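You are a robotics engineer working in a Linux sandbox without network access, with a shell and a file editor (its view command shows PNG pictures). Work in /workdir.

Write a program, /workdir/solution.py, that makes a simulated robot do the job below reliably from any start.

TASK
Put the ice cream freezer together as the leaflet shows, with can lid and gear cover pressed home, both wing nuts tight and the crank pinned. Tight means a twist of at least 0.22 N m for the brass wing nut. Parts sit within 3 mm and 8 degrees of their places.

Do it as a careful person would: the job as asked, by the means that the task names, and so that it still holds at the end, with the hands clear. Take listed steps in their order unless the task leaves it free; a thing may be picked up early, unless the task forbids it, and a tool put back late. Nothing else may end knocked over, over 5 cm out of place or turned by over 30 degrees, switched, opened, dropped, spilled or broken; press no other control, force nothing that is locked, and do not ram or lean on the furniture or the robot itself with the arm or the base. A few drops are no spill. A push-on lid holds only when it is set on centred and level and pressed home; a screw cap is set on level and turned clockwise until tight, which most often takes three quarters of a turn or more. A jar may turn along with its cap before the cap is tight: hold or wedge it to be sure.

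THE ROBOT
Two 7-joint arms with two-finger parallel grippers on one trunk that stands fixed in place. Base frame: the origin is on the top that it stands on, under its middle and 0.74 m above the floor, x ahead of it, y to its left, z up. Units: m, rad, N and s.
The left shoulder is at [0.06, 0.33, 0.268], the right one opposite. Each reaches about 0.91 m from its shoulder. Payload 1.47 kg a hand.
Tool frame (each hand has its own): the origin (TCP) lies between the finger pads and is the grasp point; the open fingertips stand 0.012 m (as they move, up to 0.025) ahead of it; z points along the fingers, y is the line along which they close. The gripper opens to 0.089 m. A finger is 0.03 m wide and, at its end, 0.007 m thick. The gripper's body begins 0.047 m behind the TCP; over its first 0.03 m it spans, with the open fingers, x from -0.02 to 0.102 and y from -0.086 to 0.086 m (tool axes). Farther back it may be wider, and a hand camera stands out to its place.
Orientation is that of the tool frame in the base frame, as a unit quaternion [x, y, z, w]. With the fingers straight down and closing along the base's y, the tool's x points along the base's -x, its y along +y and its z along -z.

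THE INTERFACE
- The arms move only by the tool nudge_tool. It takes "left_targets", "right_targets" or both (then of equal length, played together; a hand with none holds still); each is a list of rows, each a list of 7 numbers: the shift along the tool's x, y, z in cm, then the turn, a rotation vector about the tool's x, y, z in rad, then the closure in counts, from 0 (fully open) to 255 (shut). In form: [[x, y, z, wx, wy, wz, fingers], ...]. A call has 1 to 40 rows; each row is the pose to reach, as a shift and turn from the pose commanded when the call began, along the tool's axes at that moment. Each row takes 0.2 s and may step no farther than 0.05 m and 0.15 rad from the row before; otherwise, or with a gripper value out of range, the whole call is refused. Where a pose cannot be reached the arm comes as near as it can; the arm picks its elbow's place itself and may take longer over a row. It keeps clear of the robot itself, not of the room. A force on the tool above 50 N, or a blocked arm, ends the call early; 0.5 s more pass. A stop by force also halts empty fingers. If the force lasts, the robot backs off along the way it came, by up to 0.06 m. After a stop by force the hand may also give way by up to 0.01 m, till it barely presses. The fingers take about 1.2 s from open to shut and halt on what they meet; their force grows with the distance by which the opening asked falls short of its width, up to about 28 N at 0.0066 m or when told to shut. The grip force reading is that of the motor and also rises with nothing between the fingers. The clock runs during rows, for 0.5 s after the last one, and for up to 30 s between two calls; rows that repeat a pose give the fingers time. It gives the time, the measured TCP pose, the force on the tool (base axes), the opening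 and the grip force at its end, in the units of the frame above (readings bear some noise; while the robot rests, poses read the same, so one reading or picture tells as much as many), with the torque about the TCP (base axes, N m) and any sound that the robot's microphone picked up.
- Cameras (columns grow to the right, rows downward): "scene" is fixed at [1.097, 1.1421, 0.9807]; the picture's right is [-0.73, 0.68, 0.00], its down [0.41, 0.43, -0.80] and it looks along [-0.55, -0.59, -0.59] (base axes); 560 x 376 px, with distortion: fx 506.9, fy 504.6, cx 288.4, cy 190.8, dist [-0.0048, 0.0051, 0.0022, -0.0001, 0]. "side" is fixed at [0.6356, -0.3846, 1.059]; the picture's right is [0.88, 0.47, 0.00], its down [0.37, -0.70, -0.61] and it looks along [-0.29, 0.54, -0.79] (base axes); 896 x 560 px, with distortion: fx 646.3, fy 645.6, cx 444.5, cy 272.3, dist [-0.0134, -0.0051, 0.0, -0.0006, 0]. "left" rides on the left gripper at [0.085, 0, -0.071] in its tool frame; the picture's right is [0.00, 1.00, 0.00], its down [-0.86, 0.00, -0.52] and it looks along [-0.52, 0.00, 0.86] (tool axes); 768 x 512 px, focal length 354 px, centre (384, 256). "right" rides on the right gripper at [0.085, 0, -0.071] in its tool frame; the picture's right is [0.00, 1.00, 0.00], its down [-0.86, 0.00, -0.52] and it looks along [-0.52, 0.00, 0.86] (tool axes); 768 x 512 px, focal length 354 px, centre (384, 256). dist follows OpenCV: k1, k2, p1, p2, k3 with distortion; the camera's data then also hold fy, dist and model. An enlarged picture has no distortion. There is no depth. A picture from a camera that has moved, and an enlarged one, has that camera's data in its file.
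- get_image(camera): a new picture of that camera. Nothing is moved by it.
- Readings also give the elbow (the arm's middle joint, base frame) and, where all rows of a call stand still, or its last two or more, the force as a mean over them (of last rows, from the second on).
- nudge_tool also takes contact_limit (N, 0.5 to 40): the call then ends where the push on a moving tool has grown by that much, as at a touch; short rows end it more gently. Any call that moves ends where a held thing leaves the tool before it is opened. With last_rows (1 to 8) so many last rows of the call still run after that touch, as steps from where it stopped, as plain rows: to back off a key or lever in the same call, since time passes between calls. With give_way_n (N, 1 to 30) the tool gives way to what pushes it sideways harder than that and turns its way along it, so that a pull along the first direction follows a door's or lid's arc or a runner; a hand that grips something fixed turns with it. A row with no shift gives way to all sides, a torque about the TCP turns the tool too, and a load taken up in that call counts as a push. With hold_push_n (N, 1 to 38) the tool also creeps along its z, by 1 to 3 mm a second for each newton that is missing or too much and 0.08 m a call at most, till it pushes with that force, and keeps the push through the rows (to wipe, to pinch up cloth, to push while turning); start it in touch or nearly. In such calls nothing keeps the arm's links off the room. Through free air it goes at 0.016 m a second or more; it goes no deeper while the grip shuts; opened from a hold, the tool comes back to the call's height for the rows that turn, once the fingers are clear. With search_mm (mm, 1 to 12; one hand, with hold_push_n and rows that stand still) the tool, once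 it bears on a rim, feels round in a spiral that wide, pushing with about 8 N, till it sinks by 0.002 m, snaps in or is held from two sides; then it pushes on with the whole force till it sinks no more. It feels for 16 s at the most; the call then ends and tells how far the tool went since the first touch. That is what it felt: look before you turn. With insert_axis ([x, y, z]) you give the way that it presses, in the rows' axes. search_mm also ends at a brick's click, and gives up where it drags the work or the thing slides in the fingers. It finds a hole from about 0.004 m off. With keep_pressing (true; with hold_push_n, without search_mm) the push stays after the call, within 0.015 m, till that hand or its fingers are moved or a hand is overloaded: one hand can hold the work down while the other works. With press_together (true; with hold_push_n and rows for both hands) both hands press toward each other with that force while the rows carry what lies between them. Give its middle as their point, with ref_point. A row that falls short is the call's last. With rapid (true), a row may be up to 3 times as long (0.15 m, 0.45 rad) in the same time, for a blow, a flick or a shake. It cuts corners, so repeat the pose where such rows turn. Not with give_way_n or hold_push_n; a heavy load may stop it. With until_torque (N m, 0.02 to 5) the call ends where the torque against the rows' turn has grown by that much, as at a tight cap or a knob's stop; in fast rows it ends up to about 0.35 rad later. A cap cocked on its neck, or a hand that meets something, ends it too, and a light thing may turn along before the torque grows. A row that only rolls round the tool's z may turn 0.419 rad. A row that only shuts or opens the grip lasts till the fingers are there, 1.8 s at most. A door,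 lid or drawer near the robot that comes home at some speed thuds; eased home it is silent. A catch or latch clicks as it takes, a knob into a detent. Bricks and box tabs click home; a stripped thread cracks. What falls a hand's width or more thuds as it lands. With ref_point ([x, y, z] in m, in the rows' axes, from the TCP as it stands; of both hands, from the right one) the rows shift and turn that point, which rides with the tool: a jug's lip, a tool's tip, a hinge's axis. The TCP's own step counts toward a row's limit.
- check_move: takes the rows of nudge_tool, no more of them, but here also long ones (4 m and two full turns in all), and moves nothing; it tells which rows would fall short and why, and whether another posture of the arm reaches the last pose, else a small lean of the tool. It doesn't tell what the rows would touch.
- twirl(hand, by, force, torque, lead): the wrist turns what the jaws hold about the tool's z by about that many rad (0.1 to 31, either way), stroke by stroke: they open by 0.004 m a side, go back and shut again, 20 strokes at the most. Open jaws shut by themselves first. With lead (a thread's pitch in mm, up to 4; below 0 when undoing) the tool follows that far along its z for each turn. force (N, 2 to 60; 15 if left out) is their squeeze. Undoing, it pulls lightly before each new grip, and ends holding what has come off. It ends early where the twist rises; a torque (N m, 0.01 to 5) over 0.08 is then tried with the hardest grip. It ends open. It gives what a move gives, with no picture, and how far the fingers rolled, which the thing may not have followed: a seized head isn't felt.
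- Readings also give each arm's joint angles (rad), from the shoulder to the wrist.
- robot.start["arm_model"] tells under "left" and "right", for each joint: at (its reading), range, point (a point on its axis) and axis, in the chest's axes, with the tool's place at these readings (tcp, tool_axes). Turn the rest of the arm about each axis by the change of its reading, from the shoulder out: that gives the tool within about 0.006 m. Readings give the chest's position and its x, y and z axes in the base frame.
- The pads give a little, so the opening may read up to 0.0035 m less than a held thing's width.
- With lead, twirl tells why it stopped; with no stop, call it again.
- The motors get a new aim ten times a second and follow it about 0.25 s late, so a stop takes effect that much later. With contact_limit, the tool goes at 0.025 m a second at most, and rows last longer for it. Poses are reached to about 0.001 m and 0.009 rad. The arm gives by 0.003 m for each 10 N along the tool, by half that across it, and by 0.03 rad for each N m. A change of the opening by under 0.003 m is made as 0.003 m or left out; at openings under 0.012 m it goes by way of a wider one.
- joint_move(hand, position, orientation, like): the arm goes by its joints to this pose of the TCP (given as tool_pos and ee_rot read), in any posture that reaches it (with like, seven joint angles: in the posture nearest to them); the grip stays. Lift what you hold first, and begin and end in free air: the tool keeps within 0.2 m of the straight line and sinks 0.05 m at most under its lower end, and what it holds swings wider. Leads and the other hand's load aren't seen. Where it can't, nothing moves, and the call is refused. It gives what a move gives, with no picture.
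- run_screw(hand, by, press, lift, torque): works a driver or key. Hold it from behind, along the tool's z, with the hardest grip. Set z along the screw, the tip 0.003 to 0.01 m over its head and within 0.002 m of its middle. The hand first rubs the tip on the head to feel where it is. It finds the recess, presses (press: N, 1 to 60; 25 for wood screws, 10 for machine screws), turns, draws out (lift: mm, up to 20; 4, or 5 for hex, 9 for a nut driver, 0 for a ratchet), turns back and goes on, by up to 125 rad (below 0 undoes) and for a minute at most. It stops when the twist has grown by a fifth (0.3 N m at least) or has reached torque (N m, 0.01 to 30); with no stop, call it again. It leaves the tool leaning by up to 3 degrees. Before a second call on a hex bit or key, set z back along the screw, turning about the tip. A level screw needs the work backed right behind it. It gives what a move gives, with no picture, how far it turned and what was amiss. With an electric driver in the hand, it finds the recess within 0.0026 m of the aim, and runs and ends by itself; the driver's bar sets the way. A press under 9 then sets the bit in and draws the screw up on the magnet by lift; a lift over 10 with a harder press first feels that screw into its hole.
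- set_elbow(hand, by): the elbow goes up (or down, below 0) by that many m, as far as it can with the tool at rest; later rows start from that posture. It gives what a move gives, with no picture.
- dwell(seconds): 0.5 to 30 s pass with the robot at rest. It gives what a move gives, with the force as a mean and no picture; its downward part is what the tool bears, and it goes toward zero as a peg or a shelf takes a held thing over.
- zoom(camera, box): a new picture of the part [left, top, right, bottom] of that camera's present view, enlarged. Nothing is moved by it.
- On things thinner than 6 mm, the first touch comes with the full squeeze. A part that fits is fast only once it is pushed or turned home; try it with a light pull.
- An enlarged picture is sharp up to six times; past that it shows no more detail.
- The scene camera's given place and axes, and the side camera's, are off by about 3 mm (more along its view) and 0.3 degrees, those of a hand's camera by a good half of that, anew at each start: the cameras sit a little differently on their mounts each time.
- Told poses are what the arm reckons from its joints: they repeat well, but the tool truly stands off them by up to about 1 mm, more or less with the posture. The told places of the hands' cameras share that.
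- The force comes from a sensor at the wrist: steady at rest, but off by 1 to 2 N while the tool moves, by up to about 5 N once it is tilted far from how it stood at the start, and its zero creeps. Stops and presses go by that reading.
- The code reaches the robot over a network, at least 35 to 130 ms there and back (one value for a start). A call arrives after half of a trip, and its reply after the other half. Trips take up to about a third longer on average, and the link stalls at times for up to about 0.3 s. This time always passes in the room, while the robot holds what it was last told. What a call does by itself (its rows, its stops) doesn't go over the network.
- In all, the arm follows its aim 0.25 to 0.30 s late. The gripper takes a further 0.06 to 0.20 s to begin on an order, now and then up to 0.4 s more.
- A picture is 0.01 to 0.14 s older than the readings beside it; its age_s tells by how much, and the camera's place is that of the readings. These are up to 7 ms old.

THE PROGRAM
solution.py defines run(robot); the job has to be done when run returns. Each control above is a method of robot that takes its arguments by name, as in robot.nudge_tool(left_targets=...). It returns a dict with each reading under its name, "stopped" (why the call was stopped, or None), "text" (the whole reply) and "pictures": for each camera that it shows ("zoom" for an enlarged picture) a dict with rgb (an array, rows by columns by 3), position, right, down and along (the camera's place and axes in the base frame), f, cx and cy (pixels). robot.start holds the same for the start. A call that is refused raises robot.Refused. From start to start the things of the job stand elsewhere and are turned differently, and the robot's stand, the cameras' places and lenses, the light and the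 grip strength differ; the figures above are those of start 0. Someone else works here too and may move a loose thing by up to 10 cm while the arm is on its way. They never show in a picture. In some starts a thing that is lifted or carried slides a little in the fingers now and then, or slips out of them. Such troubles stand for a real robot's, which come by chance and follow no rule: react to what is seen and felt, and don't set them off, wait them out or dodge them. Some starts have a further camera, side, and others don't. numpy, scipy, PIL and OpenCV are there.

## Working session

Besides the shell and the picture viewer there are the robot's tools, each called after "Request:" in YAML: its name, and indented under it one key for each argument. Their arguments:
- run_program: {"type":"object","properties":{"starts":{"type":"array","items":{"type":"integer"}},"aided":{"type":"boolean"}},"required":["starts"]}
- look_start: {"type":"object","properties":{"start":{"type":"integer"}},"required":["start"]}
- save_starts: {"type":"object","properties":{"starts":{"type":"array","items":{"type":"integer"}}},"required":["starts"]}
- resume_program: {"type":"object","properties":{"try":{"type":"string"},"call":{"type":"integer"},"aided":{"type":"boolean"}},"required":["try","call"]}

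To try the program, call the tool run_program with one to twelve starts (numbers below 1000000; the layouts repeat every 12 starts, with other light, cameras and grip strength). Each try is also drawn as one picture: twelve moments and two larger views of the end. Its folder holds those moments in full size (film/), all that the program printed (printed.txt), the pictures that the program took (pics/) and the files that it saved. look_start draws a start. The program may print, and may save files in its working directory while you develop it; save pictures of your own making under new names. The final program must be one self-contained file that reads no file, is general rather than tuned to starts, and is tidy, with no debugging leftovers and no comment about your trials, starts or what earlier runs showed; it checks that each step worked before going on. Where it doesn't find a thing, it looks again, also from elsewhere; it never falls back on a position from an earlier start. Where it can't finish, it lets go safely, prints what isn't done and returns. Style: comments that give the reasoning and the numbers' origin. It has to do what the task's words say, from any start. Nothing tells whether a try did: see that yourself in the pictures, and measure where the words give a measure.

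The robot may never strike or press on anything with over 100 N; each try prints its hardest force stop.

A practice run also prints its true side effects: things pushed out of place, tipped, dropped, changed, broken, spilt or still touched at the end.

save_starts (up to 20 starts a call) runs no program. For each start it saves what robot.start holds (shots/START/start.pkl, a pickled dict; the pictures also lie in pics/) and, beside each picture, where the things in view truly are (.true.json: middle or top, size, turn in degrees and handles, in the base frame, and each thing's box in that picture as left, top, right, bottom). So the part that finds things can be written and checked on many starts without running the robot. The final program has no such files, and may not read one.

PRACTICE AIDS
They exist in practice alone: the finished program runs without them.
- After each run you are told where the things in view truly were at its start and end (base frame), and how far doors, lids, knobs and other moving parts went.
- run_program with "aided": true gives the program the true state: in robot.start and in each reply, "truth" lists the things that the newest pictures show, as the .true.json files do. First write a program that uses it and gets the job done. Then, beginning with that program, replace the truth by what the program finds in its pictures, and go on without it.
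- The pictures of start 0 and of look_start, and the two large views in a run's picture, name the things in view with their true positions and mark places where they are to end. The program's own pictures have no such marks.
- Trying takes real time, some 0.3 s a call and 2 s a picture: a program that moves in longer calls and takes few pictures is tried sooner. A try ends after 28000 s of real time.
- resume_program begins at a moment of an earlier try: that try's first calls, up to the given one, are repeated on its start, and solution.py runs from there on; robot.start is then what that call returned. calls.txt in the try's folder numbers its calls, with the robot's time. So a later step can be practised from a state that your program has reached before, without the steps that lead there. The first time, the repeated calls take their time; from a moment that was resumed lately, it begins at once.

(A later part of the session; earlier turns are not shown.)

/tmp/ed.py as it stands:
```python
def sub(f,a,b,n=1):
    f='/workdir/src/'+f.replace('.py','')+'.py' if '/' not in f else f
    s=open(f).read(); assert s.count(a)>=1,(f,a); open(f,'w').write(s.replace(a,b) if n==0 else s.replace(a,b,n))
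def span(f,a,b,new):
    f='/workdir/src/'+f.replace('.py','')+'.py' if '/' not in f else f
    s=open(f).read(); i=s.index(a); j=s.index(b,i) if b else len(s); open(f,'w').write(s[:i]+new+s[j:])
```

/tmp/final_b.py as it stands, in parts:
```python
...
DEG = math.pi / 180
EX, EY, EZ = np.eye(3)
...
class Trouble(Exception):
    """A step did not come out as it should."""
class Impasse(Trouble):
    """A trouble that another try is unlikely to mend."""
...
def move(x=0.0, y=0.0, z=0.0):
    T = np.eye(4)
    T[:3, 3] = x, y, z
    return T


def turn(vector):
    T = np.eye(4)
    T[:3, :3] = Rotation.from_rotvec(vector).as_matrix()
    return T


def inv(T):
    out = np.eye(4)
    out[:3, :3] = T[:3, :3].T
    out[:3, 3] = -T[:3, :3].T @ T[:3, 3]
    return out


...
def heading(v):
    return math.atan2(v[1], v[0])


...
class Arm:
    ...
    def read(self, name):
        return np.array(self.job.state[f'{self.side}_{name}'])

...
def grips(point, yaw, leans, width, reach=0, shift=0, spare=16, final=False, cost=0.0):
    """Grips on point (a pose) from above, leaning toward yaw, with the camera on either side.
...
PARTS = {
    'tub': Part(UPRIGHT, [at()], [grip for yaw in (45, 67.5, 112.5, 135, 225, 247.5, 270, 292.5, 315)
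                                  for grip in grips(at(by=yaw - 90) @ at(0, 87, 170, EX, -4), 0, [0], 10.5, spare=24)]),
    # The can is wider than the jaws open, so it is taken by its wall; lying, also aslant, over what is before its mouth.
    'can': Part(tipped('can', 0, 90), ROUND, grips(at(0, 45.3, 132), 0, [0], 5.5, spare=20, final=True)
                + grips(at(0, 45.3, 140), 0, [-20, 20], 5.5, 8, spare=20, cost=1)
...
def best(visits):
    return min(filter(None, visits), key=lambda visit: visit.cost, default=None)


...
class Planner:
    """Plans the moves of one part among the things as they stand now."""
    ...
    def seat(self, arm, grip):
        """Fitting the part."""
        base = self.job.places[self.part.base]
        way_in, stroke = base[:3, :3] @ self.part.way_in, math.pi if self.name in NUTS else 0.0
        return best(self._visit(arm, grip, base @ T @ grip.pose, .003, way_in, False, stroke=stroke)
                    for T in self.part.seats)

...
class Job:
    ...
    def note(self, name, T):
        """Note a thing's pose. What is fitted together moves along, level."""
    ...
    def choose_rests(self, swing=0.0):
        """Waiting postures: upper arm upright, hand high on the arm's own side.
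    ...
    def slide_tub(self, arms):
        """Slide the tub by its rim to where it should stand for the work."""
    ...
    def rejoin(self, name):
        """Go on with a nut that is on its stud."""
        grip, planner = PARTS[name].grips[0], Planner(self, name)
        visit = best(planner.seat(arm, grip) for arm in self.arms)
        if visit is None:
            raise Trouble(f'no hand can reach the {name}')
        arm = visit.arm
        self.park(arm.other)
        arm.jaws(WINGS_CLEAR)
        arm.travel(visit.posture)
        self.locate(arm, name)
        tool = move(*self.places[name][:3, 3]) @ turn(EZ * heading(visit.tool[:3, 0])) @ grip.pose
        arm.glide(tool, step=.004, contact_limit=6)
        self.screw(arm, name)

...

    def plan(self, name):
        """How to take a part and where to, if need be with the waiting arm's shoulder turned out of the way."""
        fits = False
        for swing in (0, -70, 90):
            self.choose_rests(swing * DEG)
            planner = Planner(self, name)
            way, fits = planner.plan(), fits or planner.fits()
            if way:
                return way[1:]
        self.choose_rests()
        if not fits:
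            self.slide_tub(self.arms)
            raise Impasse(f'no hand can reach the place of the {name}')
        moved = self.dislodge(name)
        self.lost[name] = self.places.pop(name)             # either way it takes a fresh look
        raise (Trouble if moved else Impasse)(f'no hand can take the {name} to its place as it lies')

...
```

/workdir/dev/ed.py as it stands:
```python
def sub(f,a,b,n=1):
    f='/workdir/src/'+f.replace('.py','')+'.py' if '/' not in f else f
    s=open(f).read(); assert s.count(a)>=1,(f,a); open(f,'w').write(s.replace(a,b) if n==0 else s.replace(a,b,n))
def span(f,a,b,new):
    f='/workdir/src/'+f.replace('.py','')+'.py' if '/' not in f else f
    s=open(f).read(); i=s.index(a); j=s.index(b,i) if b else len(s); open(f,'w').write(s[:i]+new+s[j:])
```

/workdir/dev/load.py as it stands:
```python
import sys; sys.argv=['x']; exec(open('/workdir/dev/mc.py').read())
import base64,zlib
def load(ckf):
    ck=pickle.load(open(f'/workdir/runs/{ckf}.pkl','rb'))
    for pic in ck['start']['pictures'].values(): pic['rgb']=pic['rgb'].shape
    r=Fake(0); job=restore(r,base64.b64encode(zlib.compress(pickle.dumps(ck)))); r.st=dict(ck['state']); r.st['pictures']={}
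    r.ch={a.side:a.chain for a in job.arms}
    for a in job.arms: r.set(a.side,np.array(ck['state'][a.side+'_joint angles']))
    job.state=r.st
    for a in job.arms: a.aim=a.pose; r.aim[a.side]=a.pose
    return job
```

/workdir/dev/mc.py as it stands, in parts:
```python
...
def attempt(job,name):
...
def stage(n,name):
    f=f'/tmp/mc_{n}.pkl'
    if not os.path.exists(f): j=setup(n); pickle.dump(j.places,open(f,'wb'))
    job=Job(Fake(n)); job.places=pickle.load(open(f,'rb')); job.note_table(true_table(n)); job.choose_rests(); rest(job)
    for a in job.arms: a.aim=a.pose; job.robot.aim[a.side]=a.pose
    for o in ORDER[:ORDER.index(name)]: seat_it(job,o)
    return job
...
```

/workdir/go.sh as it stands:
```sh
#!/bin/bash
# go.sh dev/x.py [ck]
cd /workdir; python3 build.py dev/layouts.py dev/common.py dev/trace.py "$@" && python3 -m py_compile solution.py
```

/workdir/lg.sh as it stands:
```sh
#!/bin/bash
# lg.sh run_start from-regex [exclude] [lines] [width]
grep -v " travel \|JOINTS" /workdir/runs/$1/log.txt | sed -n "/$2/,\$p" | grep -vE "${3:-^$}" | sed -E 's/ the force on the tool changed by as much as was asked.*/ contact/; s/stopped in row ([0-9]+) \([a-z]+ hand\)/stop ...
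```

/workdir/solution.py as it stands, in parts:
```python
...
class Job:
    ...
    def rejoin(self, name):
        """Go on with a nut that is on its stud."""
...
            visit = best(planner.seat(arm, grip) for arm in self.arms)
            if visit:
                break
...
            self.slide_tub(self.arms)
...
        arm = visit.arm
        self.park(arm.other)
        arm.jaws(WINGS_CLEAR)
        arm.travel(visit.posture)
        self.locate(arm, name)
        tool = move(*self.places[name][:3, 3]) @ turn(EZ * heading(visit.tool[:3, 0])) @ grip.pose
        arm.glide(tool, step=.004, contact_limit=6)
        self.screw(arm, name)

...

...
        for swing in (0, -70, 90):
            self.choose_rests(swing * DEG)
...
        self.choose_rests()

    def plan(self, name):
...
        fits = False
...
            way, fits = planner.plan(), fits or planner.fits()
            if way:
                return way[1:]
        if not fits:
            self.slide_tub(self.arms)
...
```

```bash
cd /workdir && cp /tmp/final_b.py solution.py; ./lg.sh 051_start121 "INSTALL nut 1" "jaws|release|close_in| swing | screw " 110 150 | awk '!seen[$0]++'; ./lg.sh 051_start128 "INSTALL nut 1" "" 50 170
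```

```text
#### INSTALL nut 1
PLAN nut 1 cost 18.4 left grip 20 stop [395. 444. 0.] 10.6s
 fit#65 locate nut n=1 q=[0.64] d= [-0.77 -0.52 -0.11] r= [-0.02 -0.05 -0.92]
 fit#66 locate nut n=1 q=[0.68] d= [0.47 0.27 -0.12] r= [0.04 0.06 0.15]
277 t=495.3 lift l [412.5 449.7 66.2] F [0. -1.7 0.3] Mz 0.04 w=48.1 
 fit#67 rate nut n=1 q=[0.57] d= [-0.35 -0.62 0.17] r= [-0.53 0.37 -0.77]
 fit#68 rate nut n=1 q=[0.57] d= [-0.38 -0.6 0.33] r= [-0.63 0.35 -0.8]
 fit#69 rate nut n=1 q=[0.52] d= [-0.15 0.03 0.01] r= [0.1 -0.02 0.22]
 fit#70 rate nut n=1 q=[0.52] d= [-0.21 0.05 0.02] r= [0.06 -0.02 0.15]
286 t=509.1 lay l [403.5 453.3 31.4] F [-1.5 -0.9 1.2] Mz 0.07 w=47.7 cl8 
287 t=511.2 lay l [403.5 453.1 27.6] F [-1.2 -1. 1.7] Mz 0.05 w=47.7 cl3 stop7: contact
 fit#71 locate nut n=1 q=[0.48] d= [2.71 -1.07 0.17] r= [0.25 0.2 5.29]
 fit#72 locate nut n=1 q=[0.73] d= [2.42 -1.27 0.06] r= [0.75 0.57 15.25]
PLAN nut 1 cost 14.2 left grip 0 stop False 3.1s
 fit#73 locate nut n=1 q=[0.68] d= [0.2 0.31 0.09] r= [-0.15 0. 4.16]
 fit#74 locate nut n=1 q=[0.72] d= [0.1 -0.25 -0.01] r= [0.1 -0.17 0.25]
302 t=532.0 lift l [398.4 443. 67.7] F [-0.8 -1. -0.7] Mz -0.01 w=18.1 
 fit#75 rate nut n=1 q=[0.78] d= [0.1 -0.11 0.42] r= [-0.14 0.12 -0.28]
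 fit#76 rate nut n=1 q=[0.78] d= [-0.03 -0.11 0.62] r= [-0.12 0.43 -0.27]
 fit#77 rate nut n=1 q=[0.73] d= [-0.04 -0.08 0.09] r= [0.33 0.2 -0.32]
 fit#78 rate nut n=1 q=[0.73] d= [-0.1 -0.08 0.15] r= [0.31 0.23 -0.3]
320 t=562.0 sight l [136.7 209.5 267.] F [-0.9 -1.1 -0.6] Mz -0.01 w=18.1 
323 t=564.9 sight l [176.8 290.1 266.3] F [-1.5 -1. -0.9] Mz 0. w=18.1 
326 t=567.2 sight l [176.9 249.2 267.1] F [-1.2 -1.1 -0.2] Mz -0.01 w=18.1 
 fit#79 sight tub n=2 q=[0.8 0.72] d= [0.4 0.89 0.22] r= [0.02 -0. 0.15]
 fit#80 sight tub n=2 q=[0.82 0.72] d= [0.41 0.91 0.27] r= [0.01 -0.01 0.15]
327 t=568.5 insert l [176.7 250.6 258.2] F [-0.8 -1.2 -0.6] Mz 0. w=18.1 cl10 
 fit#81 rate nut n=1 q=[0.74] d= [0.06 0.15 -0.04] r= [-0.47 0.04 0.57]
 fit#82 rate nut n=1 q=[0.76] d= [0.06 0.01 -0.05] r= [-0.04 0.05 -0.]
329 t=570.0 insert l [176.8 250.4 250.5] F [-1.1 -1.3 -0.8] Mz 0. w=18.1 
330 t=572.4 insert l [176.6 250.3 244.9] F [-0.8 -1.3 -0.2] Mz -0.01 w=18.1 cl5 stop9: contact
SHORT nut 1 7.708 lean [0. 0. 0.]
331 t=576.0 stroke l [174.3 249.8 244.] F [-5.4 -1.8 2.6] Mz 0. w=18.1 {'hold_push_n': 3, 'until_torque': 0.1} 
338 t=588.8 stroke l [175.4 250.2 243.3] F [-1.2 3.2 4.8] Mz 0.03 w=18.1 {'hold_push_n': 3, 'until_torque': 0.1} 
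345 t=601.6 stroke l [175.7 250.6 242.5] F [1.6 -1.4 2.8] Mz -0.01 w=17.7 {'hold_push_n': 3, 'until_torque': 0.1} 
352 t=614.6 stroke l [174.7 250.4 242.8] F [-2.4 0.8 2.2] Mz 0.03 w=16.7 {'hold_push_n': 3, 'until_torque': 0.1} 
359 t=627.6 stroke l [174.4 251. 241.6] F [-3.2 0. 3.] Mz 0.04 w=16.7 {'hold_push_n': 3, 'until_torque': 0.1} 
366 t=640.4 stroke l [174.4 251.4 241.5] F [-2.8 0.1 2.5] Mz 0.03 w=16.7 {'hold_push_n': 3, 'until_torque': 0.1} 
373 t=653.7 stroke l [174.2 251.9 240.8] F [-2.8 -0.6 3.2] Mz 0.02 w=16.7 {'hold_push_n': 3, 'until_torque': 0.1} 
REFUSED joint_move the robot refuses a call: it found no way there; nothing moved {'hand': 'left', 'position': [0.17298128145425648, 0.252638167488125
PRINT the robot refuses a call: it found no way there; nothing moved; trying again
378 t=661.2 recover l [174. 252.9 289.8] F [-1. -1.1 -0.2] Mz -0.01 w=56.0 cl15 
 fit#90 locate nut n=1 q=[0.74] d= [0.27 -0.12 0.11] r= [0.05 0.46 -0.56]
384 t=671.1 rejoin l [174.7 251.7 240.2] F [-1.1 -1.1 -0.7] Mz 0. w=56.0 cl6 
388 t=678.8 stroke l [173.7 251.8 239.8] F [-6.5 -1.5 3.4] Mz 0.03 w=16.7 {'hold_push_n': 3, 'until_torque': 0.1} 
395 t=692.3 stroke l [174. 251.8 239.7] F [-2.5 -1.1 3.2] Mz 0.01 w=16.7 {'hold_push_n': 3, 'until_torque': 0.1} 
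402 t=712.4 stroke l [174. 252.1 239.4] F [-1.7 -0.5 3.4] Mz 0.02 w=16.7 {'hold_push_n': 3, 'until_torque': 0.1} 
403 t=716.6 stroke l [174. 251.9 239.1] F [1.4 1.8 3.2] Mz 0.03 w=16.7 {'hold_push_n': 3, 'until_torque': 0.1} 
410 t=737.4 stroke l [173.9 252. 238.6] F [-1.3 -0.9 3.4] Mz 0.03 w=16.7 {'hold_push_n': 3, 'until_torque': 0.1} 
411 t=741.7 stroke l [173.8 252. 238.3] F [1.1 1.6 2.4] Mz 0.03 w=16.7 {'hold_push_n': 3, 'until_torque': 0.1} 
418 t=760.5 stroke l [173.4 252.2 237.7] F [-1.8 -0.4 2.7] Mz 0.03 w=16.7 {'hold_push_n': 3, 'until_torque': 0.1} 
419 t=764.9 stroke l [173.1 252.4 237.4] F [-1.4 -1.5 3.1] Mz 0.02 w=16.7 {'hold_push_n': 3, 'until_torque': 0.1} 
426 t=777.4 stroke l [173.4 252.5 237.3] F [-1.1 -0.2 0.3] Mz -0.09 w=16.7 {'hold_push_n': 3, 'until_torque': 0.1} stop8: the torque grew by the amoun
427 t=778.6 stroke l [173.4 252.5 237.3] F [-1.1 -0.4 -0.5] Mz 0.08 w=16.7 
428 t=779.8 stroke l [173.4 252.5 237.3] F [-1.2 -0.4 -0.4] Mz 0.09 w=16.7 
429 t=781.0 stroke l [173.4 252.5 237.3] F [-1. -0.5 -0.5] Mz 0.12 w=16.7 
430 t=782.2 stroke l [173.4 252.5 237.3] F [-1.5 -0.7 -0.3] Mz 0.22 w=16.7 
431 t=783.4 stroke l [173.4 252.5 237.3] F [-1.3 -1.2 -0.3] Mz 0.16 w=16.7 
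432 t=784.6 stroke l [173.4 252.5 237.3] F [-1.5 -1.2 -0.4] Mz 0.18 w=16.7 
433 t=785.8 stroke l [173.4 252.5 237.3] F [-1. -0.7 -0.2] Mz 0.29 w=16.7 
434 t=787.0 stroke l [173.4 252.5 237.3] F [-1.2 -1.3 -0.3] Mz 0.23 w=16.7 
435 t=788.1 stroke l [173.4 252.5 237.3] F [-1.6 -1.1 -0.9] Mz 0.34 w=16.7 
PRINT the nut 1 is tight at 0.35 N m
RESULT nut 1 in tub [-107.1 3. 209.4] [-0.3 0.6 166.1] t=792 wall 1206 cpu 146 mem 412
#### INSTALL nut 2
PLAN nut 2 cost 12.0 left grip 16 stop [390. 94. 9.] 65.6s
 fit#97 locate nut n=1 q=[0.76] d= [-0.52 1.48 0.07] r= [0.12 -0.26 2.7]
 fit#98 locate nut n=1 q=[0.79] d= [0.3 0.2 0.04] r= [-0.04 0.06 0.]
450 t=837.7 lift l [408.9 229.9 67.5] F [-2.2 -0.5 -0.2] Mz -0.11 w=48.1 
 fit#99 rate nut n=1 q=[0.72] d= [-0.18 0.5 -0.04] r= [-0.01 -0.06 0.24]
 fit#100 rate nut n=1 q=[0.71] d= [-0.21 0.51 -0.02] r= [-0.03 -0.06 0.25]
 fit#101 rate nut n=1 q=[0.7] d= [-0.05 0.01 0.03] r= [0.04 -0.04 0.14]
 fit#102 rate nut n=1 q=[0.7] d= [-0.31 0.04 0.21] r= [0.4 -0.27 0.4]
455 t=843.8 lay l [377.5 100.9 33.3] F [-2.3 -0.9 -0.8] Mz -0.14 w=48.1 cl8 
456 t=846.3 lay l [377.3 101. 27.6] F [-2.1 -0.7 0.1] Mz -0.11 w=48.1 cl3 stop10: contact
 fit#103 locate nut n=1 q=[0.75] d= [-0.63 -0.44 0.14] r= [-0. -0.22 -0.23]
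PLAN nut 2 cost 9.1 right grip 3 stop [379. 100. 0.] 3.9s
 fit#104 locate nut n=1 q=[0.7] d= [-0.26 0.09 -0.52] r= [0.21 -0.09 -0.64]
 fit#105 locate nut n=1 q=[0.73] d= [-0.28 -0.23 -0.23] r= [0.03 -0.03 0.79]
474 t=874.3 lift r [369.4 104.8 62.5] F [-0.2 -0.5 -0.6] Mz -0.04 w=47.7 
 fit#106 rate nut n=1 q=[0.68] d= [0.2 0.02 -0.2] r= [-0.37 0.01 -0.03]
 fit#107 rate nut n=1 q=[0.68] d= [0.35 0.03 -0.3] r= [-0.42 0.07 -0.05]
PRINT the nut 2 has slipped out of the fingers; trying again
478 t=882.8 recover r [387.5 78.6 106.3] F [-0.3 -0.5 -0.8] Mz -0.05 w=0.0 cl15 
 detect nut 2 2 (0,) [array([376., 79., 12.]), array([375., 79., 12.])] 1.0s
 detect nut 2 2 [array([376., 79., 11.])] 1.9s
 fit#108 examine nut n=2 q=[0.45 0.63] d= [0.38 -0.14 -1.04] r= [-0.2 -0.24 1.65]
 fit#109 examine nut n=2 q=[0.42 0.63] d= [0.02 -0.04 -1.08] r= [-0.13 -0.19 -0.03]
PLAN nut 2 cost 5.5 left grip 0 stop False 0.8s
 fit#110 locate nut n=1 q=[0.73] d= [0.09 0.46 -0.01] r= [0.1 0.23 0.08]
 fit#111 locate nut n=1 q=[0.75] d= [-0.16 0.22 -0.1] r= [0.03 0.03 0.03]
504 t=920.6 lift l [375.1 80.2 67.6] F [-0.7 -0.8 -0.5] Mz -0.02 w=18.1 
 fit#112 rate nut n=1 q=[0.76] d= [-0.32 0.56 0.19] r= [-0.46 -0.48 0.08]
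 fit#113 rate nut n=1 q=[0.79] d= [-0.47 0.55 0.36] r= [-0.43 -0.56 0.14]
 fit#114 rate nut n=1 q=[0.75] d= [-0.2 0.04 0.21] r= [-0.13 -0.22 0.15]
 fit#115 rate nut n=1 q=[0.76] d= [-0.29 0.03 0.31] r= [-0.1 -0.22 0.14]
518 t=944.5 sight l [292.3 328.8 267.] F [-1.1 -1.3 -1.] Mz -0.02 w=18.1 
521 t=947.5 sight l [373. 288.4 267.2] F [-1.1 -1. -0.7] Mz -0.02 w=18.1 
524 t=949.8 sight l [372.8 329.1 267.4] F [-0.8 -0.6 -0.5] Mz -0.03 w=18.1 
 fit#116 sight tub n=2 q=[0.46 0.55] d= [-0.56 -2.29 0.5] r= [-0.06 0.02 -1.02]
 fit#117 sight tub n=2 q=[0.42 0.62] d= [-0.54 -2.35 0.6] r= [-0.09 0.01 -1.1]
525 t=951.4 insert l [371.4 326.8 258.7] F [-1. -1. -0.7] Mz -0.02 w=18.1 cl10 
 fit#118 rate nut n=1 q=[0.76] d= [-0.01 0.01 -0.01] r= [0.03 0.02 -0.05]
 fit#119 rate nut n=1 q=[0.76] d= [-0.01 0.01 -0.01] r= [0.03 0.02 -0.05]
527 t=952.9 insert l [371.6 326.5 251.1] F [-0.9 -1. -0.5] Mz -0.01 w=18.1 
528 t=954.9 insert l [372. 326.7 245.] F [-1.3 -0.9 -0.4] Mz -0.01 w=18.1 cl5 stop8: contact
SHORT nut 2 7.688 lean [0. 0. 0.]
529 t=958.6 stroke l [372.3 326.5 244.4] F [-2. -0.4 2.3] Mz 0.03 w=18.1 {'hold_push_n': 3, 'until_torque': 0.1} 
536 t=969.5 stroke l [371.9 326.7 244.] F [-2.5 -0.8 2.4] Mz 0.03 w=18.1 {'hold_push_n': 3, 'until_torque': 0.1} 
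543 t=980.7 stroke l [372.1 326.8 242.4] F [-2.1 -1.1 2.6] Mz 0.02 w=18.1 {'hold_push_n': 3, 'until_torque': 0.1} 
#### INSTALL nut 1
PLAN nut 1 cost 12.4 left grip 19 stop [400. 20. 0.] 8.5s
375 t=675.1 jaws l [325.4 218.2 296.6] F [-0.5 0.3 0.2] Mz 0. w=59.7 
 fit#442 locate nut n=1 q=[0.72] d= [-0.93 -0.01 0.07] r= [-0.05 0.02 1.73]
379 t=681.4 close_in l [436.3 459.6 61.4] F [-0.6 0.3 0.] Mz 0.05 w=59.7 
 fit#443 locate nut n=1 q=[0.73] d= [-0.02 -0.13 0.19] r= [0.3 -0.15 -0.25]
382 t=685.2 close_in l [422.4 446.7 26.6] F [-0.4 0.2 -0.2] Mz 0.04 w=59.7 cl6 
383 t=687.2 jaws l [423.3 446.7 28.] F [0.2 -0.8 2.4] Mz 0.03 w=48.1 
384 t=688.8 lift l [422.6 446.5 66.6] F [-0.4 0.2 -0.5] Mz 0.02 w=48.1 
 fit#444 rate nut n=1 q=[0.62] d= [-0.23 0.34 0.31] r= [-0.29 -0.23 -0.49]
 fit#445 rate nut n=1 q=[0.62] d= [-0.36 0.36 0.35] r= [-0.35 -0.26 -0.61]
 fit#446 rate nut n=1 q=[0.71] d= [-0.02 0.01 0.11] r= [-0.16 -0.06 -0.04]
 fit#447 rate nut n=1 q=[0.69] d= [-0.03 -0.03 0.38] r= [0.04 -0.01 -0.06]
403 t=745.0 lay l [389.8 14.4 31.1] F [-0.5 0.3 -0.6] Mz -0.05 w=48.1 cl8 
404 t=747.0 lay l [389.9 14.4 27.8] F [-0.4 0. 0.4] Mz -0.01 w=48.1 cl3 stop7: contact
405 t=748.2 jaws l [389.9 14.5 27.8] F [-0.5 0.3 0.1] Mz -0.04 w=59.7 
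406 t=749.6 release l [378.7 7.8 42.9] F [-0.6 -0.2 -0.4] Mz -0.01 w=59.7 
407 t=750.5 release l [350.9 -7.9 81.4] F [-0.5 -0.1 -0.3] Mz -0.01 w=59.7 
 fit#448 locate nut n=1 q=[0.69] d= [-2.53 -0.45 0.] r= [-0.08 0.12 -4.88]
PLAN nut 1 cost 4.6 right grip 0 stop False 1.1s
412 t=759.9 jaws r [458.8 -561. 455.4] F [0.2 0.5 -0.1] Mz 0. w=34.0 
 fit#449 locate nut n=1 q=[0.73] d= [0.58 0.37 0.01] r= [-0.08 0.18 0.12]
417 t=767.0 close_in r [398.6 20. 62.8] F [0.2 0. -0.1] Mz 0. w=34.0 
 fit#450 locate nut n=1 q=[0.77] d= [-0.17 -0.13 0.26] r= [0.21 -0.21 -0.35]
420 t=770.6 close_in r [398.1 19.4 27.7] F [0.5 0.3 0.3] Mz -0.01 w=34.0 cl6 
421 t=771.8 jaws r [398.1 19.4 27.6] F [0.4 0.3 0.1] Mz 0. w=18.1 
422 t=773.1 lift r [397.8 19.9 68.1] F [0.1 0.3 -0.3] Mz -0.01 w=18.1 
 fit#451 rate nut n=1 q=[0.77] d= [-0. -0.13 0.26] r= [0.22 -0.41 -0.07]
 fit#452 rate nut n=1 q=[0.77] d= [-0.1 -0.13 0.36] r= [0.22 -0.47 -0.07]
 fit#453 rate nut n=1 q=[0.71] d= [-0. -0.01 0.02] r= [0.04 -0. 0.06]
 fit#454 rate nut n=1 q=[0.71] d= [-0. -0.01 0.02] r= [0.06 0.01 0.06]
435 t=792.2 sight r [172.7 120.1 266.9] F [0.1 0.5 -0.4] Mz -0.01 w=18.1 
438 t=795.1 sight r [252.9 160.3 266.6] F [0. -0.2 -0.3] Mz -0.01 w=18.1 
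441 t=798.0 sight r [172.2 200.4 266.9] F [0.1 0.2 -0.4] Mz 0. w=18.1 
 fit#455 sight tub n=2 q=[0.59 0.4] d= [-0.15 0.06 0.13] r= [-0.02 0.03 -0.05]
 fit#456 sight tub n=2 q=[0.75 0.61] d= [0.23 0.43 1.07] r= [0. -0.02 -0.09]
442 t=799.5 insert r [172.9 201.2 259.6] F [0. 0.1 -0.2] Mz -0.02 w=18.1 cl10 
 fit#457 rate nut n=1 q=[0.7] d= [0. 0. 0.] r= [0. 0.02 0.02]
 fit#458 rate nut n=1 q=[0.71] d= [-0.01 0.01 0.02] r= [0.01 0.02 0.02]
444 t=800.9 insert r [172.9 200.5 250.9] F [-0.1 0.2 -0.3] Mz 0.01 w=18.1 
445 t=803.5 insert r [172.7 200.6 245.3] F [0. 0.5 0.1] Mz -0.01 w=18.1 cl5 stop10: contact
SHORT nut 1 7.754 lean [0. 0. 0.]
446 t=806.6 stroke r [172.1 201.1 244.5] F [-0.2 -0.1 2.5] Mz 0.02 w=18.1 {'hold_push_n': 3, 'until_torque': 0.1} 
447 t=808.2 jaws r [172.1 201.4 243.6] F [0. 0.3 -0.1] Mz -0.01 w=55.9 
 fit#459 screw nut n=1 q=[0.79] d= [-0.14 0.06 -0.24] r= [0.03 -0.13 -0.33]
450 t=811.8 screw r [172.1 201.7 243.2] F [0. 0.3 -0.4] Mz -0.01 w=55.9 
451 t=812.6 screw r [172.6 201.2 245.3] F [-0.1 0. -0.1] Mz -0.01 w=55.9 
452 t=814.0 jaws r [172.4 201.3 245.5] F [-0.5 -0.1 -0.1] Mz -0.01 w=18.1 
453 t=817.6 stroke r [172.6 200.4 245.] F [-0.2 -0.4 2.5] Mz 0.03 w=18.1 {'hold_push_n': 3, 'until_torque': 0.1} 
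454 t=819.0 jaws r [172.5 200.6 243.8] F [0. 0.2 -0.1] Mz -0.02 w=55.9 
```

```bash
cd /workdir && cat > /tmp/e8.py <<'E'
exec(open('/workdir/dev/ed.py').read())
sub('j_fit','''        grip, planner = PARTS[name].grips[0], Planner(self, name)
        visit = best(planner.seat(arm, grip) for arm in self.arms)
        if visit is None:
            raise Trouble(f'no hand can reach the {name}')
''','''        grip = PARTS[name].grips[0]
        for planner in self.planners(name):
            visit = best(planner.seat(arm, grip) for arm in self.arms)
            if visit:
                break
        else:                               # the tub may have crept toward a shoulder; the nut goes back with it
            on_stud = inv(self.places['tub']) @ self.places[name]
            self.slide_tub(self.arms)
            self.places[name] = self.places['tub'] @ on_stud
            raise Impasse(f'no hand can reach the {name}')
''')
sub('j_fit','''    def plan(self, name):
        """How to take a part and where to, if need be with the waiting arm's shoulder turned out of the way."""
        fits = False
        for swing in (0, -70, 90):
            self.choose_rests(swing * DEG)
            planner = Planner(self, name)
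            way, fits = planner.plan(), fits or planner.fits()
            if way:
                return way[1:]
        self.choose_rests()
''','''    def planners(self, name):
        """Planners for a part: with the waiting arm as usual, then with its shoulder turned out of the way."""
        for swing in (0, -70, 90):
            self.choose_rests(swing * DEG)
            yield Planner(self, name)
        self.choose_rests()

    def plan(self, name):
        """How to take a part and where to."""
        fits = False
        for planner in self.planners(name):
            way, fits = planner.plan(), fits or planner.fits()
            if way:
                return way[1:]
''')
E
python3 /tmp/e8.py && ./go.sh && cat > /tmp/rj.py <<'E'
exec(open('/workdir/dev/load.py').read())
job=stage(1,'nut 1'); job.home=job.stand=job.places['tub']; say('stand',job.stand[:3,3].round(3),heading(job.stand[:3,1])/DEG)
job.note('tub',move(.269,.290,job.stand[2,3])@turn(EZ*17*DEG))
job.places['nut 1']=job.places['tub']@PARTS['nut 1'].seats[0]@move(z=.0005)
ok,txt=attempt(job,'nut 1'); say('REJOIN',ok,txt,job.places['tub'][:3,3].round(3))
ok2,txt=attempt(stage(0,'lid'),'lid'); say('PLAIN',ok2,txt); assert ok2
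E
if timeout 150 python3 /tmp/rj.py; then python3 build.py && python3 dev/lint.py && cp solution.py /tmp/final_c.py && echo NEW; else cp /tmp/final_b.py solution.py; echo FALLBACK; fi; grep -c "pickle" solution.py
```

```text
stand [0.282 0.289 0.   ] 110.0
REJOIN True  4s {'PRINT no hand can reach the nut 1': 1} [ 0.282  0.289 -0.   ]
PLAIN True l0 2s 
undefined {}
unknown attrs {'arm': 1975, 'posture': 2451}
unused names ['_']
unused attrs []
long lines [] lines 2561
NEW
0
```

Request:
run_program:
  starts: [130,131,132,133,134,135,136,137,138,139]

```text
start 130: the program ran to its end; ended at 1359 s after 795 calls; force stops 0; side effects: none; picture: runs/052_start130/film.png
truly, at the start (base frame, m): ice cream tub middle [0.27, 0.251, 0.11], turned 90.0 degrees; cream can middle [0.153, 0.036, 0.078], turned 16.0 degrees; ice cream dasher middle [0.341, 0.009, 0.032], turned -109.0 degrees; gear frame middle [0.265, 0.463, 0.016], turned 90.0 degrees; bevel gear middle [0.204, 0.619, 0.013], turned -176.0 degrees; freezer crank middle [0.337, 0.496, 0.013], turned 95.0 degrees; crank pin middle [0.335, 0.642, 0.02], turned 142.0 degrees; cream can lid middle [0.19, -0.153, 0.014], turned -92.0 degrees; brass wing nut middle [0.429, 0.464, 0.009], turned 95.0 degrees; brass wing nut middle [0.435, 0.297, 0.009], turned 26.0 degrees; gear cover middle [0.076, 0.532, 0.018], turned 148.0 degrees; leaflet middle [-0.1, 0.588, 0.133], turned 86.0 degrees
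truly, at the end (base frame, m): ice cream tub middle [0.287, 0.219, 0.11], turned 90.0 degrees; cream can middle [0.287, 0.219, 0.102], turned 18.0 degrees; ice cream dasher middle [0.288, 0.219, 0.131], turned 74.0 degrees; gear frame middle [0.287, 0.271, 0.216], turned 90.0 degrees; bevel gear middle [0.287, 0.219, 0.223], turned 98.0 degrees; freezer crank middle [0.287, 0.356, 0.18], turned 90.0 degrees; crank pin middle [0.288, 0.344, 0.225], turned 75.0 degrees; cream can lid middle [0.287, 0.219, 0.184], turned -37.0 degrees; brass wing nut middle [0.181, 0.218, 0.222], turned -102.0 degrees; brass wing nut middle [0.393, 0.218, 0.222], turned 1.0 degrees; gear cover middle [0.287, 0.218, 0.244], turned 58.0 degrees; pin block middle [0.382, 0.57, 0.014], turned 90.0 degrees
the nut 1 is tight at 0.40 N m
the nut 2 is tight at 0.33 N m
the crank has slipped out of the fingers; trying again
the freezer is put together

start 131: the program ran to its end; ended at 1451 s after 819 calls; force stops 0; side effects: none; picture: runs/052_start131/film.png
truly, at the start (base frame, m): ice cream tub middle [0.263, 0.248, 0.11], turned 86.0 degrees; cream can middle [0.267, 0.063, 0.078], turned 92.0 degrees; ice cream dasher middle [0.449, 0.109, 0.032], turned -86.0 degrees; gear frame middle [0.265, 0.463, 0.016], turned 90.0 degrees; bevel gear middle [0.131, 0.592, 0.013], turned -73.0 degrees; freezer crank middle [0.392, 0.475, 0.013], turned 79.0 degrees; crank pin middle [0.354, 0.674, 0.02], turned 173.0 degrees; cream can lid middle [0.289, -0.128, 0.014], turned -85.0 degrees; brass wing nut middle [0.068, 0.148, 0.009], turned 140.0 degrees; brass wing nut middle [0.457, 0.379, 0.009], turned -41.0 degrees; gear cover middle [0.282, 0.705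, 0.018], turned 84.0 degrees; leaflet middle [-0.075, 0.661, 0.133], turned 91.0 degrees
truly, at the end (base frame, m): ice cream tub middle [0.296, 0.233, 0.11], turned 97.0 degrees; cream can middle [0.297, 0.231, 0.102], turned 100.0 degrees; ice cream dasher middle [0.297, 0.231, 0.131], turned 51.0 degrees; gear frame middle [0.29, 0.285, 0.216], turned 97.0 degrees; bevel gear middle [0.297, 0.232, 0.223], turned -150.0 degrees; freezer crank middle [0.279, 0.369, 0.18], turned 97.0 degrees; crank pin middle [0.281, 0.358, 0.225], turned 148.0 degrees; cream can lid middle [0.297, 0.231, 0.184], turned -49.0 degrees; brass wing nut middle [0.191, 0.219, 0.222], turned -98.0 degrees; brass wing nut middle [0.401, 0.245, 0.222], turned 35.0 degrees; gear cover middle [0.296, 0.232, 0.244], turned 2.0 degrees; pin block middle [0.381, 0.577, 0.014], turned 85.0 degrees
the nut 1 is tight at 0.38 N m
the nut 2 has slipped out of the fingers; trying again
no hand can take the nut 2 to its place as it lies; trying again
the nut 2 is tight at 0.36 N m
the crank is not where it was; trying again
the freezer is put together

start 132: the program ran to its end; ended at 1260 s after 800 calls; force stops 0; side effects: none; picture: runs/052_start132/film.png
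truly, at the start (base frame, m): ice cream tub middle [0.242, 0.261, 0.11], turned 90.0 degrees; cream can middle [0.042, 0.171, 0.078], turned 103.0 degrees; ice cream dasher middle [0.411, 0.138, 0.032], turned -89.0 degrees; gear frame middle [0.265, 0.463, 0.016], turned 90.0 degrees; bevel gear middle [0.39, 0.649, 0.013], turned -170.0 degrees; freezer crank middle [0.381, 0.489, 0.013], turned 78.0 degrees; crank pin middle [0.186, 0.603, 0.02], turned 10.0 degrees; cream can lid middle [0.333, -0.172, 0.014], turned 166.0 degrees; brass wing nut middle [0.321, 0.106, 0.009], turned -39.0 degrees; brass wing nut middle [0.48, 0.41, 0.009], turned -79.0 degrees; gear cover middle [0.186, 0.696, 0.018], turned 83.0 degrees; pin block middle [0.382, 0.57, 0.014], turned 90.0 degrees
truly, at the end (base frame, m): ice cream tub middle [0.279, 0.259, 0.11], turned 111.0 degrees; cream can middle [0.281, 0.257, 0.102], turned 155.0 degrees; ice cream dasher middle [0.28, 0.257, 0.131], turned 66.0 degrees; gear frame middle [0.261, 0.307, 0.216], turned 111.0 degrees; bevel gear middle [0.28, 0.257, 0.223], turned 120.0 degrees; freezer crank middle [0.23, 0.386, 0.18], turned 111.0 degrees; crank pin middle [0.235, 0.376, 0.225], turned -59.0 degrees; cream can lid middle [0.281, 0.257, 0.184], turned -167.0 degrees; brass wing nut middle [0.181, 0.22, 0.222], turned -115.0 degrees; brass wing nut middle [0.379, 0.296, 0.222], turned -153.0 degrees; gear cover middle [0.279, 0.258, 0.244], turned -13.0 degrees; pin block middle [0.382, 0.57, 0.014], turned 90.0 degrees
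the nut 1 is tight at 0.33 N m
the nut 2 is tight at 0.33 N m
the crank is not where it was; trying again
the crank has slipped out of the fingers; trying again
the left arm was stopped on its way: stopped (left hand): the held thing left the tool; the commanded pose is now the measured one; trying again
the crank is not where it was; trying again
the freezer is put together

start 133: the program ran to its end; ended at 1506 s after 865 calls; force stops 0; side effects: none; picture: runs/052_start133/film.png
truly, at the start (base frame, m): ice cream tub middle [0.251, 0.315, 0.11], turned 90.0 degrees; cream can middle [0.201, 0.135, 0.078], turned 95.0 degrees; ice cream dasher middle [0.348, 0.043, 0.032], turned -110.0 degrees; gear frame middle [0.215, 0.513, 0.016], turned 90.0 degrees; bevel gear middle [0.09, 0.683, 0.013], turned 26.0 degrees; freezer crank middle [0.383, 0.546, 0.013], turned 100.0 degrees; crank pin middle [0.175, 0.675, 0.02], turned -75.0 degrees; cream can lid middle [0.038, 0.156, 0.014], turned 78.0 degrees; brass wing nut middle [0.411, 0.23, 0.009], turned -115.0 degrees; brass wing nut middle [0.414, 0.444, 0.009], turned -165.0 degrees; gear cover middle [0.401, 0.724, 0.018], turned 91.0 degrees; leaflet middle [-0.121, 0.594, 0.133], turned 86.0 degrees
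truly, at the end (base frame, m): ice cream tub middle [0.278, 0.289, 0.11], turned 110.0 degrees; cream can middle [0.279, 0.289, 0.102], turned 54.0 degrees; ice cream dasher middle [0.279, 0.288, 0.131], turned 70.0 degrees; gear frame middle [0.26, 0.337, 0.216], turned 110.0 degrees; bevel gear middle [0.279, 0.287, 0.223], turned -75.0 degrees; freezer crank middle [0.231, 0.417, 0.18], turned 110.0 degrees; crank pin middle [0.236, 0.406, 0.225], turned -116.0 degrees; cream can lid middle [0.279, 0.289, 0.184], turned 57.0 degrees; brass wing nut middle [0.179, 0.251, 0.222], turned -118.0 degrees; brass wing nut middle [0.378, 0.325, 0.222], turned -148.0 degrees; gear cover middle [0.279, 0.288, 0.244], turned 23.0 degrees; pin block middle [0.332, 0.62, 0.014], turned 90.0 degrees
the dasher is not where it was; trying again
the nut 1 is tight at 0.34 N m
the nut 2 is tight at 0.37 N m
the gear has slipped out of the fingers; trying again
the gear has slipped out of the fingers; trying again
the freezer is put together

start 134: the program ran to its end; ended at 1606 s after 941 calls; force stops 0; side effects: none; picture: runs/052_start134/film.png
truly, at the start (base frame, m): ice cream tub middle [0.282, 0.266, 0.11], turned 91.0 degrees; cream can middle [0.205, 0.083, 0.078], turned -49.0 degrees; ice cream dasher middle [0.363, 0.015, 0.032], turned -92.0 degrees; gear frame middle [0.265, 0.463, 0.016], turned 90.0 degrees; bevel gear middle [0.453, 0.343, 0.013], turned -68.0 degrees; freezer crank middle [0.392, 0.508, 0.013], turned 97.0 degrees; crank pin middle [0.149, 0.633, 0.02], turned -37.0 degrees; cream can lid middle [0.214, -0.168, 0.014], turned 123.0 degrees; brass wing nut middle [0.428, 0.131, 0.009], turned -88.0 degrees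; brass wing nut middle [0.487, 0.192, 0.009], turned 137.0 degrees; gear cover middle [0.399, 0.644, 0.018], turned -179.0 degrees
truly, at the end (base frame, m): ice cream tub middle [0.295, 0.234, 0.11], turned 92.0 degrees; cream can middle [0.296, 0.232, 0.102], turned -107.0 degrees; ice cream dasher middle [0.296, 0.232, 0.131], turned 82.0 degrees; gear frame middle [0.294, 0.285, 0.216], turned 92.0 degrees; bevel gear middle [0.296, 0.233, 0.223], turned -95.0 degrees; freezer crank middle [0.292, 0.37, 0.18], turned 92.0 degrees; crank pin middle [0.292, 0.358, 0.225], turned -125.0 degrees; cream can lid middle [0.296, 0.232, 0.184], turned 115.0 degrees; brass wing nut middle [0.401, 0.236, 0.222], turned -103.0 degrees; brass wing nut middle [0.19, 0.228, 0.222], turned -104.0 degrees; gear cover middle [0.296, 0.233, 0.244], turned 123.0 degrees; pin block middle [0.382, 0.57, 0.014], turned 90.0 degrees; leaflet middle [-0.041, 0.667, 0.133], turned 71.0 degrees
the dasher has slipped out of the fingers; trying again
the nut 1 is not where it was; trying again
the nut 1 has slipped out of the fingers; trying again
the nut 1 is tight at 0.35 N m
the nut 2 has slipped out of the fingers; trying again
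the nut 2 is tight at 0.35 N m
the crank has slipped out of the fingers; trying again
no hand can take the crank to its place as it lies; trying again
the freezer is put together

start 135: the program ran to its end; ended at 1333 s after 808 calls; force stops 0; side effects: none; picture: runs/052_start135/film.png
truly, at the start (base frame, m): ice cream tub middle [0.275, 0.259, 0.11], turned 86.0 degrees; cream can middle [0.239, 0.057, 0.078], turned 87.0 degrees; ice cream dasher middle [0.353, -0.011, 0.032], turned -98.0 degrees; gear frame middle [0.265, 0.463, 0.016], turned 90.0 degrees; bevel gear middle [0.105, 0.596, 0.013], turned -121.0 degrees; freezer crank middle [0.344, 0.477, 0.013], turned 105.0 degrees; crank pin middle [0.165, 0.572, 0.02], turned -59.0 degrees; cream can lid middle [0.213, -0.093, 0.014], turned -77.0 degrees; brass wing nut middle [0.461, 0.126, 0.009], turned 89.0 degrees; brass wing nut middle [0.458, 0.293, 0.009], turned -94.0 degrees; gear cover middle [0.219, 0.668, 0.018], turned -160.0 degrees; leaflet middle [-0.06, 0.633, 0.133], turned 93.0 degrees
truly, at the end (base frame, m): ice cream tub middle [0.298, 0.234, 0.11], turned 87.0 degrees; cream can middle [0.299, 0.233, 0.102], turned 82.0 degrees; ice cream dasher middle [0.298, 0.232, 0.131], turned 71.0 degrees; gear frame middle [0.301, 0.285, 0.216], turned 87.0 degrees; bevel gear middle [0.298, 0.232, 0.223], turned 140.0 degrees; freezer crank middle [0.305, 0.37, 0.18], turned 87.0 degrees; crank pin middle [0.304, 0.358, 0.225], turned -62.0 degrees; cream can lid middle [0.299, 0.233, 0.184], turned -55.0 degrees; brass wing nut middle [0.192, 0.237, 0.222], turned 176.0 degrees; brass wing nut middle [0.404, 0.227, 0.222], turned -41.0 degrees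; gear cover middle [0.298, 0.232, 0.244], turned 109.0 degrees; pin block middle [0.382, 0.57, 0.014], turned 90.0 degrees
the can is not where it was; trying again
the nut 1 is tight at 0.45 N m
the nut 2 is tight at 0.39 N m
the freezer is put together

start 136: the program ran to its end; ended at 1192 s after 727 calls; force stops 0; side effects: none; picture: runs/052_start136/film.png
truly, at the start (base frame, m): ice cream tub middle [0.25, 0.247, 0.11], turned 87.0 degrees; cream can middle [0.052, 0.118, 0.078], turned 180.0 degrees; ice cream dasher middle [0.358, 0.017, 0.032], turned -92.0 degrees; gear frame middle [0.265, 0.463, 0.016], turned 90.0 degrees; bevel gear middle [0.085, 0.567, 0.013], turned -111.0 degrees; freezer crank middle [0.33, 0.496, 0.013], turned 81.0 degrees; crank pin middle [0.265, 0.645, 0.02], turned -178.0 degrees; cream can lid middle [0.24, -0.113, 0.014], turned -13.0 degrees; brass wing nut middle [0.426, 0.227, 0.009], turned 82.0 degrees; brass wing nut middle [0.463, 0.36, 0.009], turned -44.0 degrees; gear cover middle [0.46, 0.479, 0.018], turned 141.0 degrees; leaflet middle [-0.08, 0.623, 0.133], turned 84.0 degrees
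truly, at the end (base frame, m): ice cream tub middle [0.266, 0.214, 0.11], turned 97.0 degrees; cream can middle [0.267, 0.212, 0.102], turned 128.0 degrees; ice cream dasher middle [0.267, 0.211, 0.131], turned 52.0 degrees; gear frame middle [0.26, 0.265, 0.216], turned 97.0 degrees; bevel gear middle [0.268, 0.212, 0.223], turned 166.0 degrees; freezer crank middle [0.249, 0.348, 0.18], turned 97.0 degrees; crank pin middle [0.251, 0.338, 0.225], turned 130.0 degrees; cream can lid middle [0.267, 0.212, 0.184], turned 30.0 degrees; brass wing nut middle [0.371, 0.226, 0.222], turned -79.0 degrees; brass wing nut middle [0.161, 0.199, 0.222], turned -38.0 degrees; gear cover middle [0.267, 0.212, 0.244], turned 88.0 degrees; pin block middle [0.382, 0.57, 0.014], turned 90.0 degrees
the dasher is not where it was; trying again
the nut 1 is tight at 0.32 N m
the nut 2 is tight at 0.33 N m
the freezer is put together

start 137: the program ran to its end; ended at 1287 s after 747 calls; force stops 0; side effects: none; picture: runs/052_start137/film.png
truly, at the start (base frame, m): ice cream tub middle [0.269, 0.263, 0.11], turned 88.0 degrees; cream can middle [0.16, 0.041, 0.078], turned 87.0 degrees; ice cream dasher middle [0.343, -0.035, 0.032], turned -95.0 degrees; gear frame middle [0.262, 0.461, 0.016], turned 90.0 degrees; bevel gear middle [0.107, 0.63, 0.013], turned 72.0 degrees; freezer crank middle [0.343, 0.492, 0.013], turned 99.0 degrees; crank pin middle [0.167, 0.585, 0.02], turned 32.0 degrees; cream can lid middle [0.15, -0.105, 0.014], turned -108.0 degrees; brass wing nut middle [0.442, 0.353, 0.009], turned -74.0 degrees; brass wing nut middle [0.355, 0.651, 0.009], turned 135.0 degrees; gear cover middle [0.235, 0.611, 0.018], turned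 106.0 degrees; pin block middle [0.382, 0.57, 0.014], turned 90.0 degrees
truly, at the end (base frame, m): ice cream tub middle [0.282, 0.231, 0.11], turned 99.0 degrees; cream can middle [0.283, 0.23, 0.102], turned 6.0 degrees; ice cream dasher middle [0.283, 0.23, 0.131], turned 54.0 degrees; gear frame middle [0.274, 0.282, 0.216], turned 99.0 degrees; bevel gear middle [0.282, 0.23, 0.223], turned -39.0 degrees; freezer crank middle [0.261, 0.366, 0.18], turned 99.0 degrees; crank pin middle [0.263, 0.354, 0.225], turned 41.0 degrees; cream can lid middle [0.283, 0.23, 0.184], turned -68.0 degrees; brass wing nut middle [0.387, 0.246, 0.222], turned -7.0 degrees; brass wing nut middle [0.177, 0.213, 0.222], turned 52.0 degrees; gear cover middle [0.282, 0.23, 0.244], turned 24.0 degrees; pin block middle [0.382, 0.57, 0.014], turned 90.0 degrees
the can is not where it was; trying again
the nut 1 is tight at 0.41 N m
the nut 2 is tight at 0.35 N m
the freezer is put together

start 138: the program ran to its end; ended at 406 s after 217 calls; force stops 0; side effects: none; picture: runs/052_start138/film.png
truly, at the start (base frame, m): ice cream tub middle [0.388, 0.039, 0.11], turned 40.0 degrees; cream can middle [0.134, 0.143, 0.078], turned 47.0 degrees; ice cream dasher middle [0.282, -0.201, 0.032], turned -130.0 degrees; gear frame middle [0.485, 0.259, 0.016], turned 40.0 degrees; bevel gear middle [0.701, 0.127, 0.013], turned 118.0 degrees; freezer crank middle [0.587, 0.242, 0.013], turned 64.0 degrees; crank pin middle [0.672, 0.308, 0.02], turned -136.0 degrees; cream can lid middle [0.133, -0.072, 0.014], turned -104.0 degrees; brass wing nut middle [0.483, -0.105, 0.009], turned -97.0 degrees; brass wing nut middle [0.422, -0.185, 0.009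], turned -52.0 degrees; gear cover middle [0.629, 0.382, 0.018], turned 4.0 degrees; leaflet middle [0.322, 0.54, 0.133], turned 45.0 degrees
truly, at the end (base frame, m): ice cream tub middle [0.388, 0.039, 0.11], turned 40.0 degrees; cream can middle [0.388, 0.037, 0.102], turned 27.0 degrees; ice cream dasher middle [0.388, 0.038, 0.131], turned 175.0 degrees; gear frame middle [0.346, 0.003, 0.211], turned -140.0 degrees; bevel gear middle [0.701, 0.127, 0.013], turned 118.0 degrees; freezer crank middle [0.587, 0.242, 0.013], turned 64.0 degrees; crank pin middle [0.672, 0.308, 0.02], turned -136.0 degrees; cream can lid middle [0.388, 0.037, 0.184], turned -99.0 degrees; brass wing nut middle [0.483, -0.105, 0.009], turned -97.0 degrees; brass wing nut middle [0.422, -0.185, 0.009], turned -52.0 degrees; gear cover middle [0.629, 0.382, 0.018], turned 4.0 degrees; leaflet middle [0.322, 0.54, 0.133], turned 45.0 degrees
no hand can reach the place of the nut 1; trying again
no hand can reach the place of the nut 1; trying again
no hand can reach the place of the nut 1; trying again
the nut 1 cannot be fitted; not fitted: nut 1, nut 2, gear, cover, crank, pin

start 139: the program ran to its end; ended at 1284 s after 769 calls; force stops 0; side effects: none; picture: runs/052_start139/film.png
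truly, at the start (base frame, m): ice cream tub middle [0.27, 0.251, 0.11], turned 90.0 degrees; cream can middle [0.165, 0.066, 0.078], turned 6.0 degrees; ice cream dasher middle [0.377, 0.034, 0.032], turned -77.0 degrees; gear frame middle [0.266, 0.451, 0.016], turned 91.0 degrees; bevel gear middle [0.175, 0.64, 0.013], turned 49.0 degrees; freezer crank middle [0.401, 0.502, 0.013], turned 87.0 degrees; crank pin middle [0.473, 0.339, 0.02], turned -175.0 degrees; cream can lid middle [0.234, -0.084, 0.014], turned 75.0 degrees; brass wing nut middle [0.447, 0.209, 0.009], turned 6.0 degrees; brass wing nut middle [0.427, 0.262, 0.009], turned 28.0 degrees; gear cover middle [0.295, 0.648, 0.018], turned 112.0 degrees; pin block middle [0.382, 0.57, 0.014], turned 90.0 degrees
truly, at the end (base frame, m): ice cream tub middle [0.272, 0.226, 0.11], turned 101.0 degrees; cream can middle [0.273, 0.225, 0.102], turned -43.0 degrees; ice cream dasher middle [0.272, 0.225, 0.131], turned -123.0 degrees; gear frame middle [0.262, 0.277, 0.216], turned 101.0 degrees; bevel gear middle [0.273, 0.225, 0.223], turned -57.0 degrees; freezer crank middle [0.247, 0.36, 0.18], turned 100.0 degrees; crank pin middle [0.248, 0.349, 0.225], turned 166.0 degrees; cream can lid middle [0.273, 0.225, 0.184], turned 117.0 degrees; brass wing nut middle [0.376, 0.245, 0.222], turned -151.0 degrees; brass wing nut middle [0.168, 0.204, 0.222], turned -91.0 degrees; gear cover middle [0.272, 0.225, 0.244], turned 33.0 degrees; leaflet middle [-0.011, 0.695, 0.133], turned 83.0 degrees; pin block middle [0.382, 0.57, 0.014], turned 90.0 degrees
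the nut 1 is tight at 0.37 N m
the nut 2 is tight at 0.33 N m
the gear has slipped out of the fingers; trying again
the freezer is put together
```

```bash
cd /workdir && cmp solution.py runs/052_start138/solution.py && cmp solution.py /tmp/final_c.py && echo "solution.py is the tested file"; grep -l -E "slipped out|left the tool" runs/052_start*/printed.txt | wc -l; cat runs/052_start*/printed.txt | grep -c "slipped out"; cat runs/052_start*/printed.txt | grep -o "tight at [0-9.]*" | sort | sed -n '1p;$p'
```

```text
solution.py is the tested file
6
10
tight at 0.32
tight at 0.45
```

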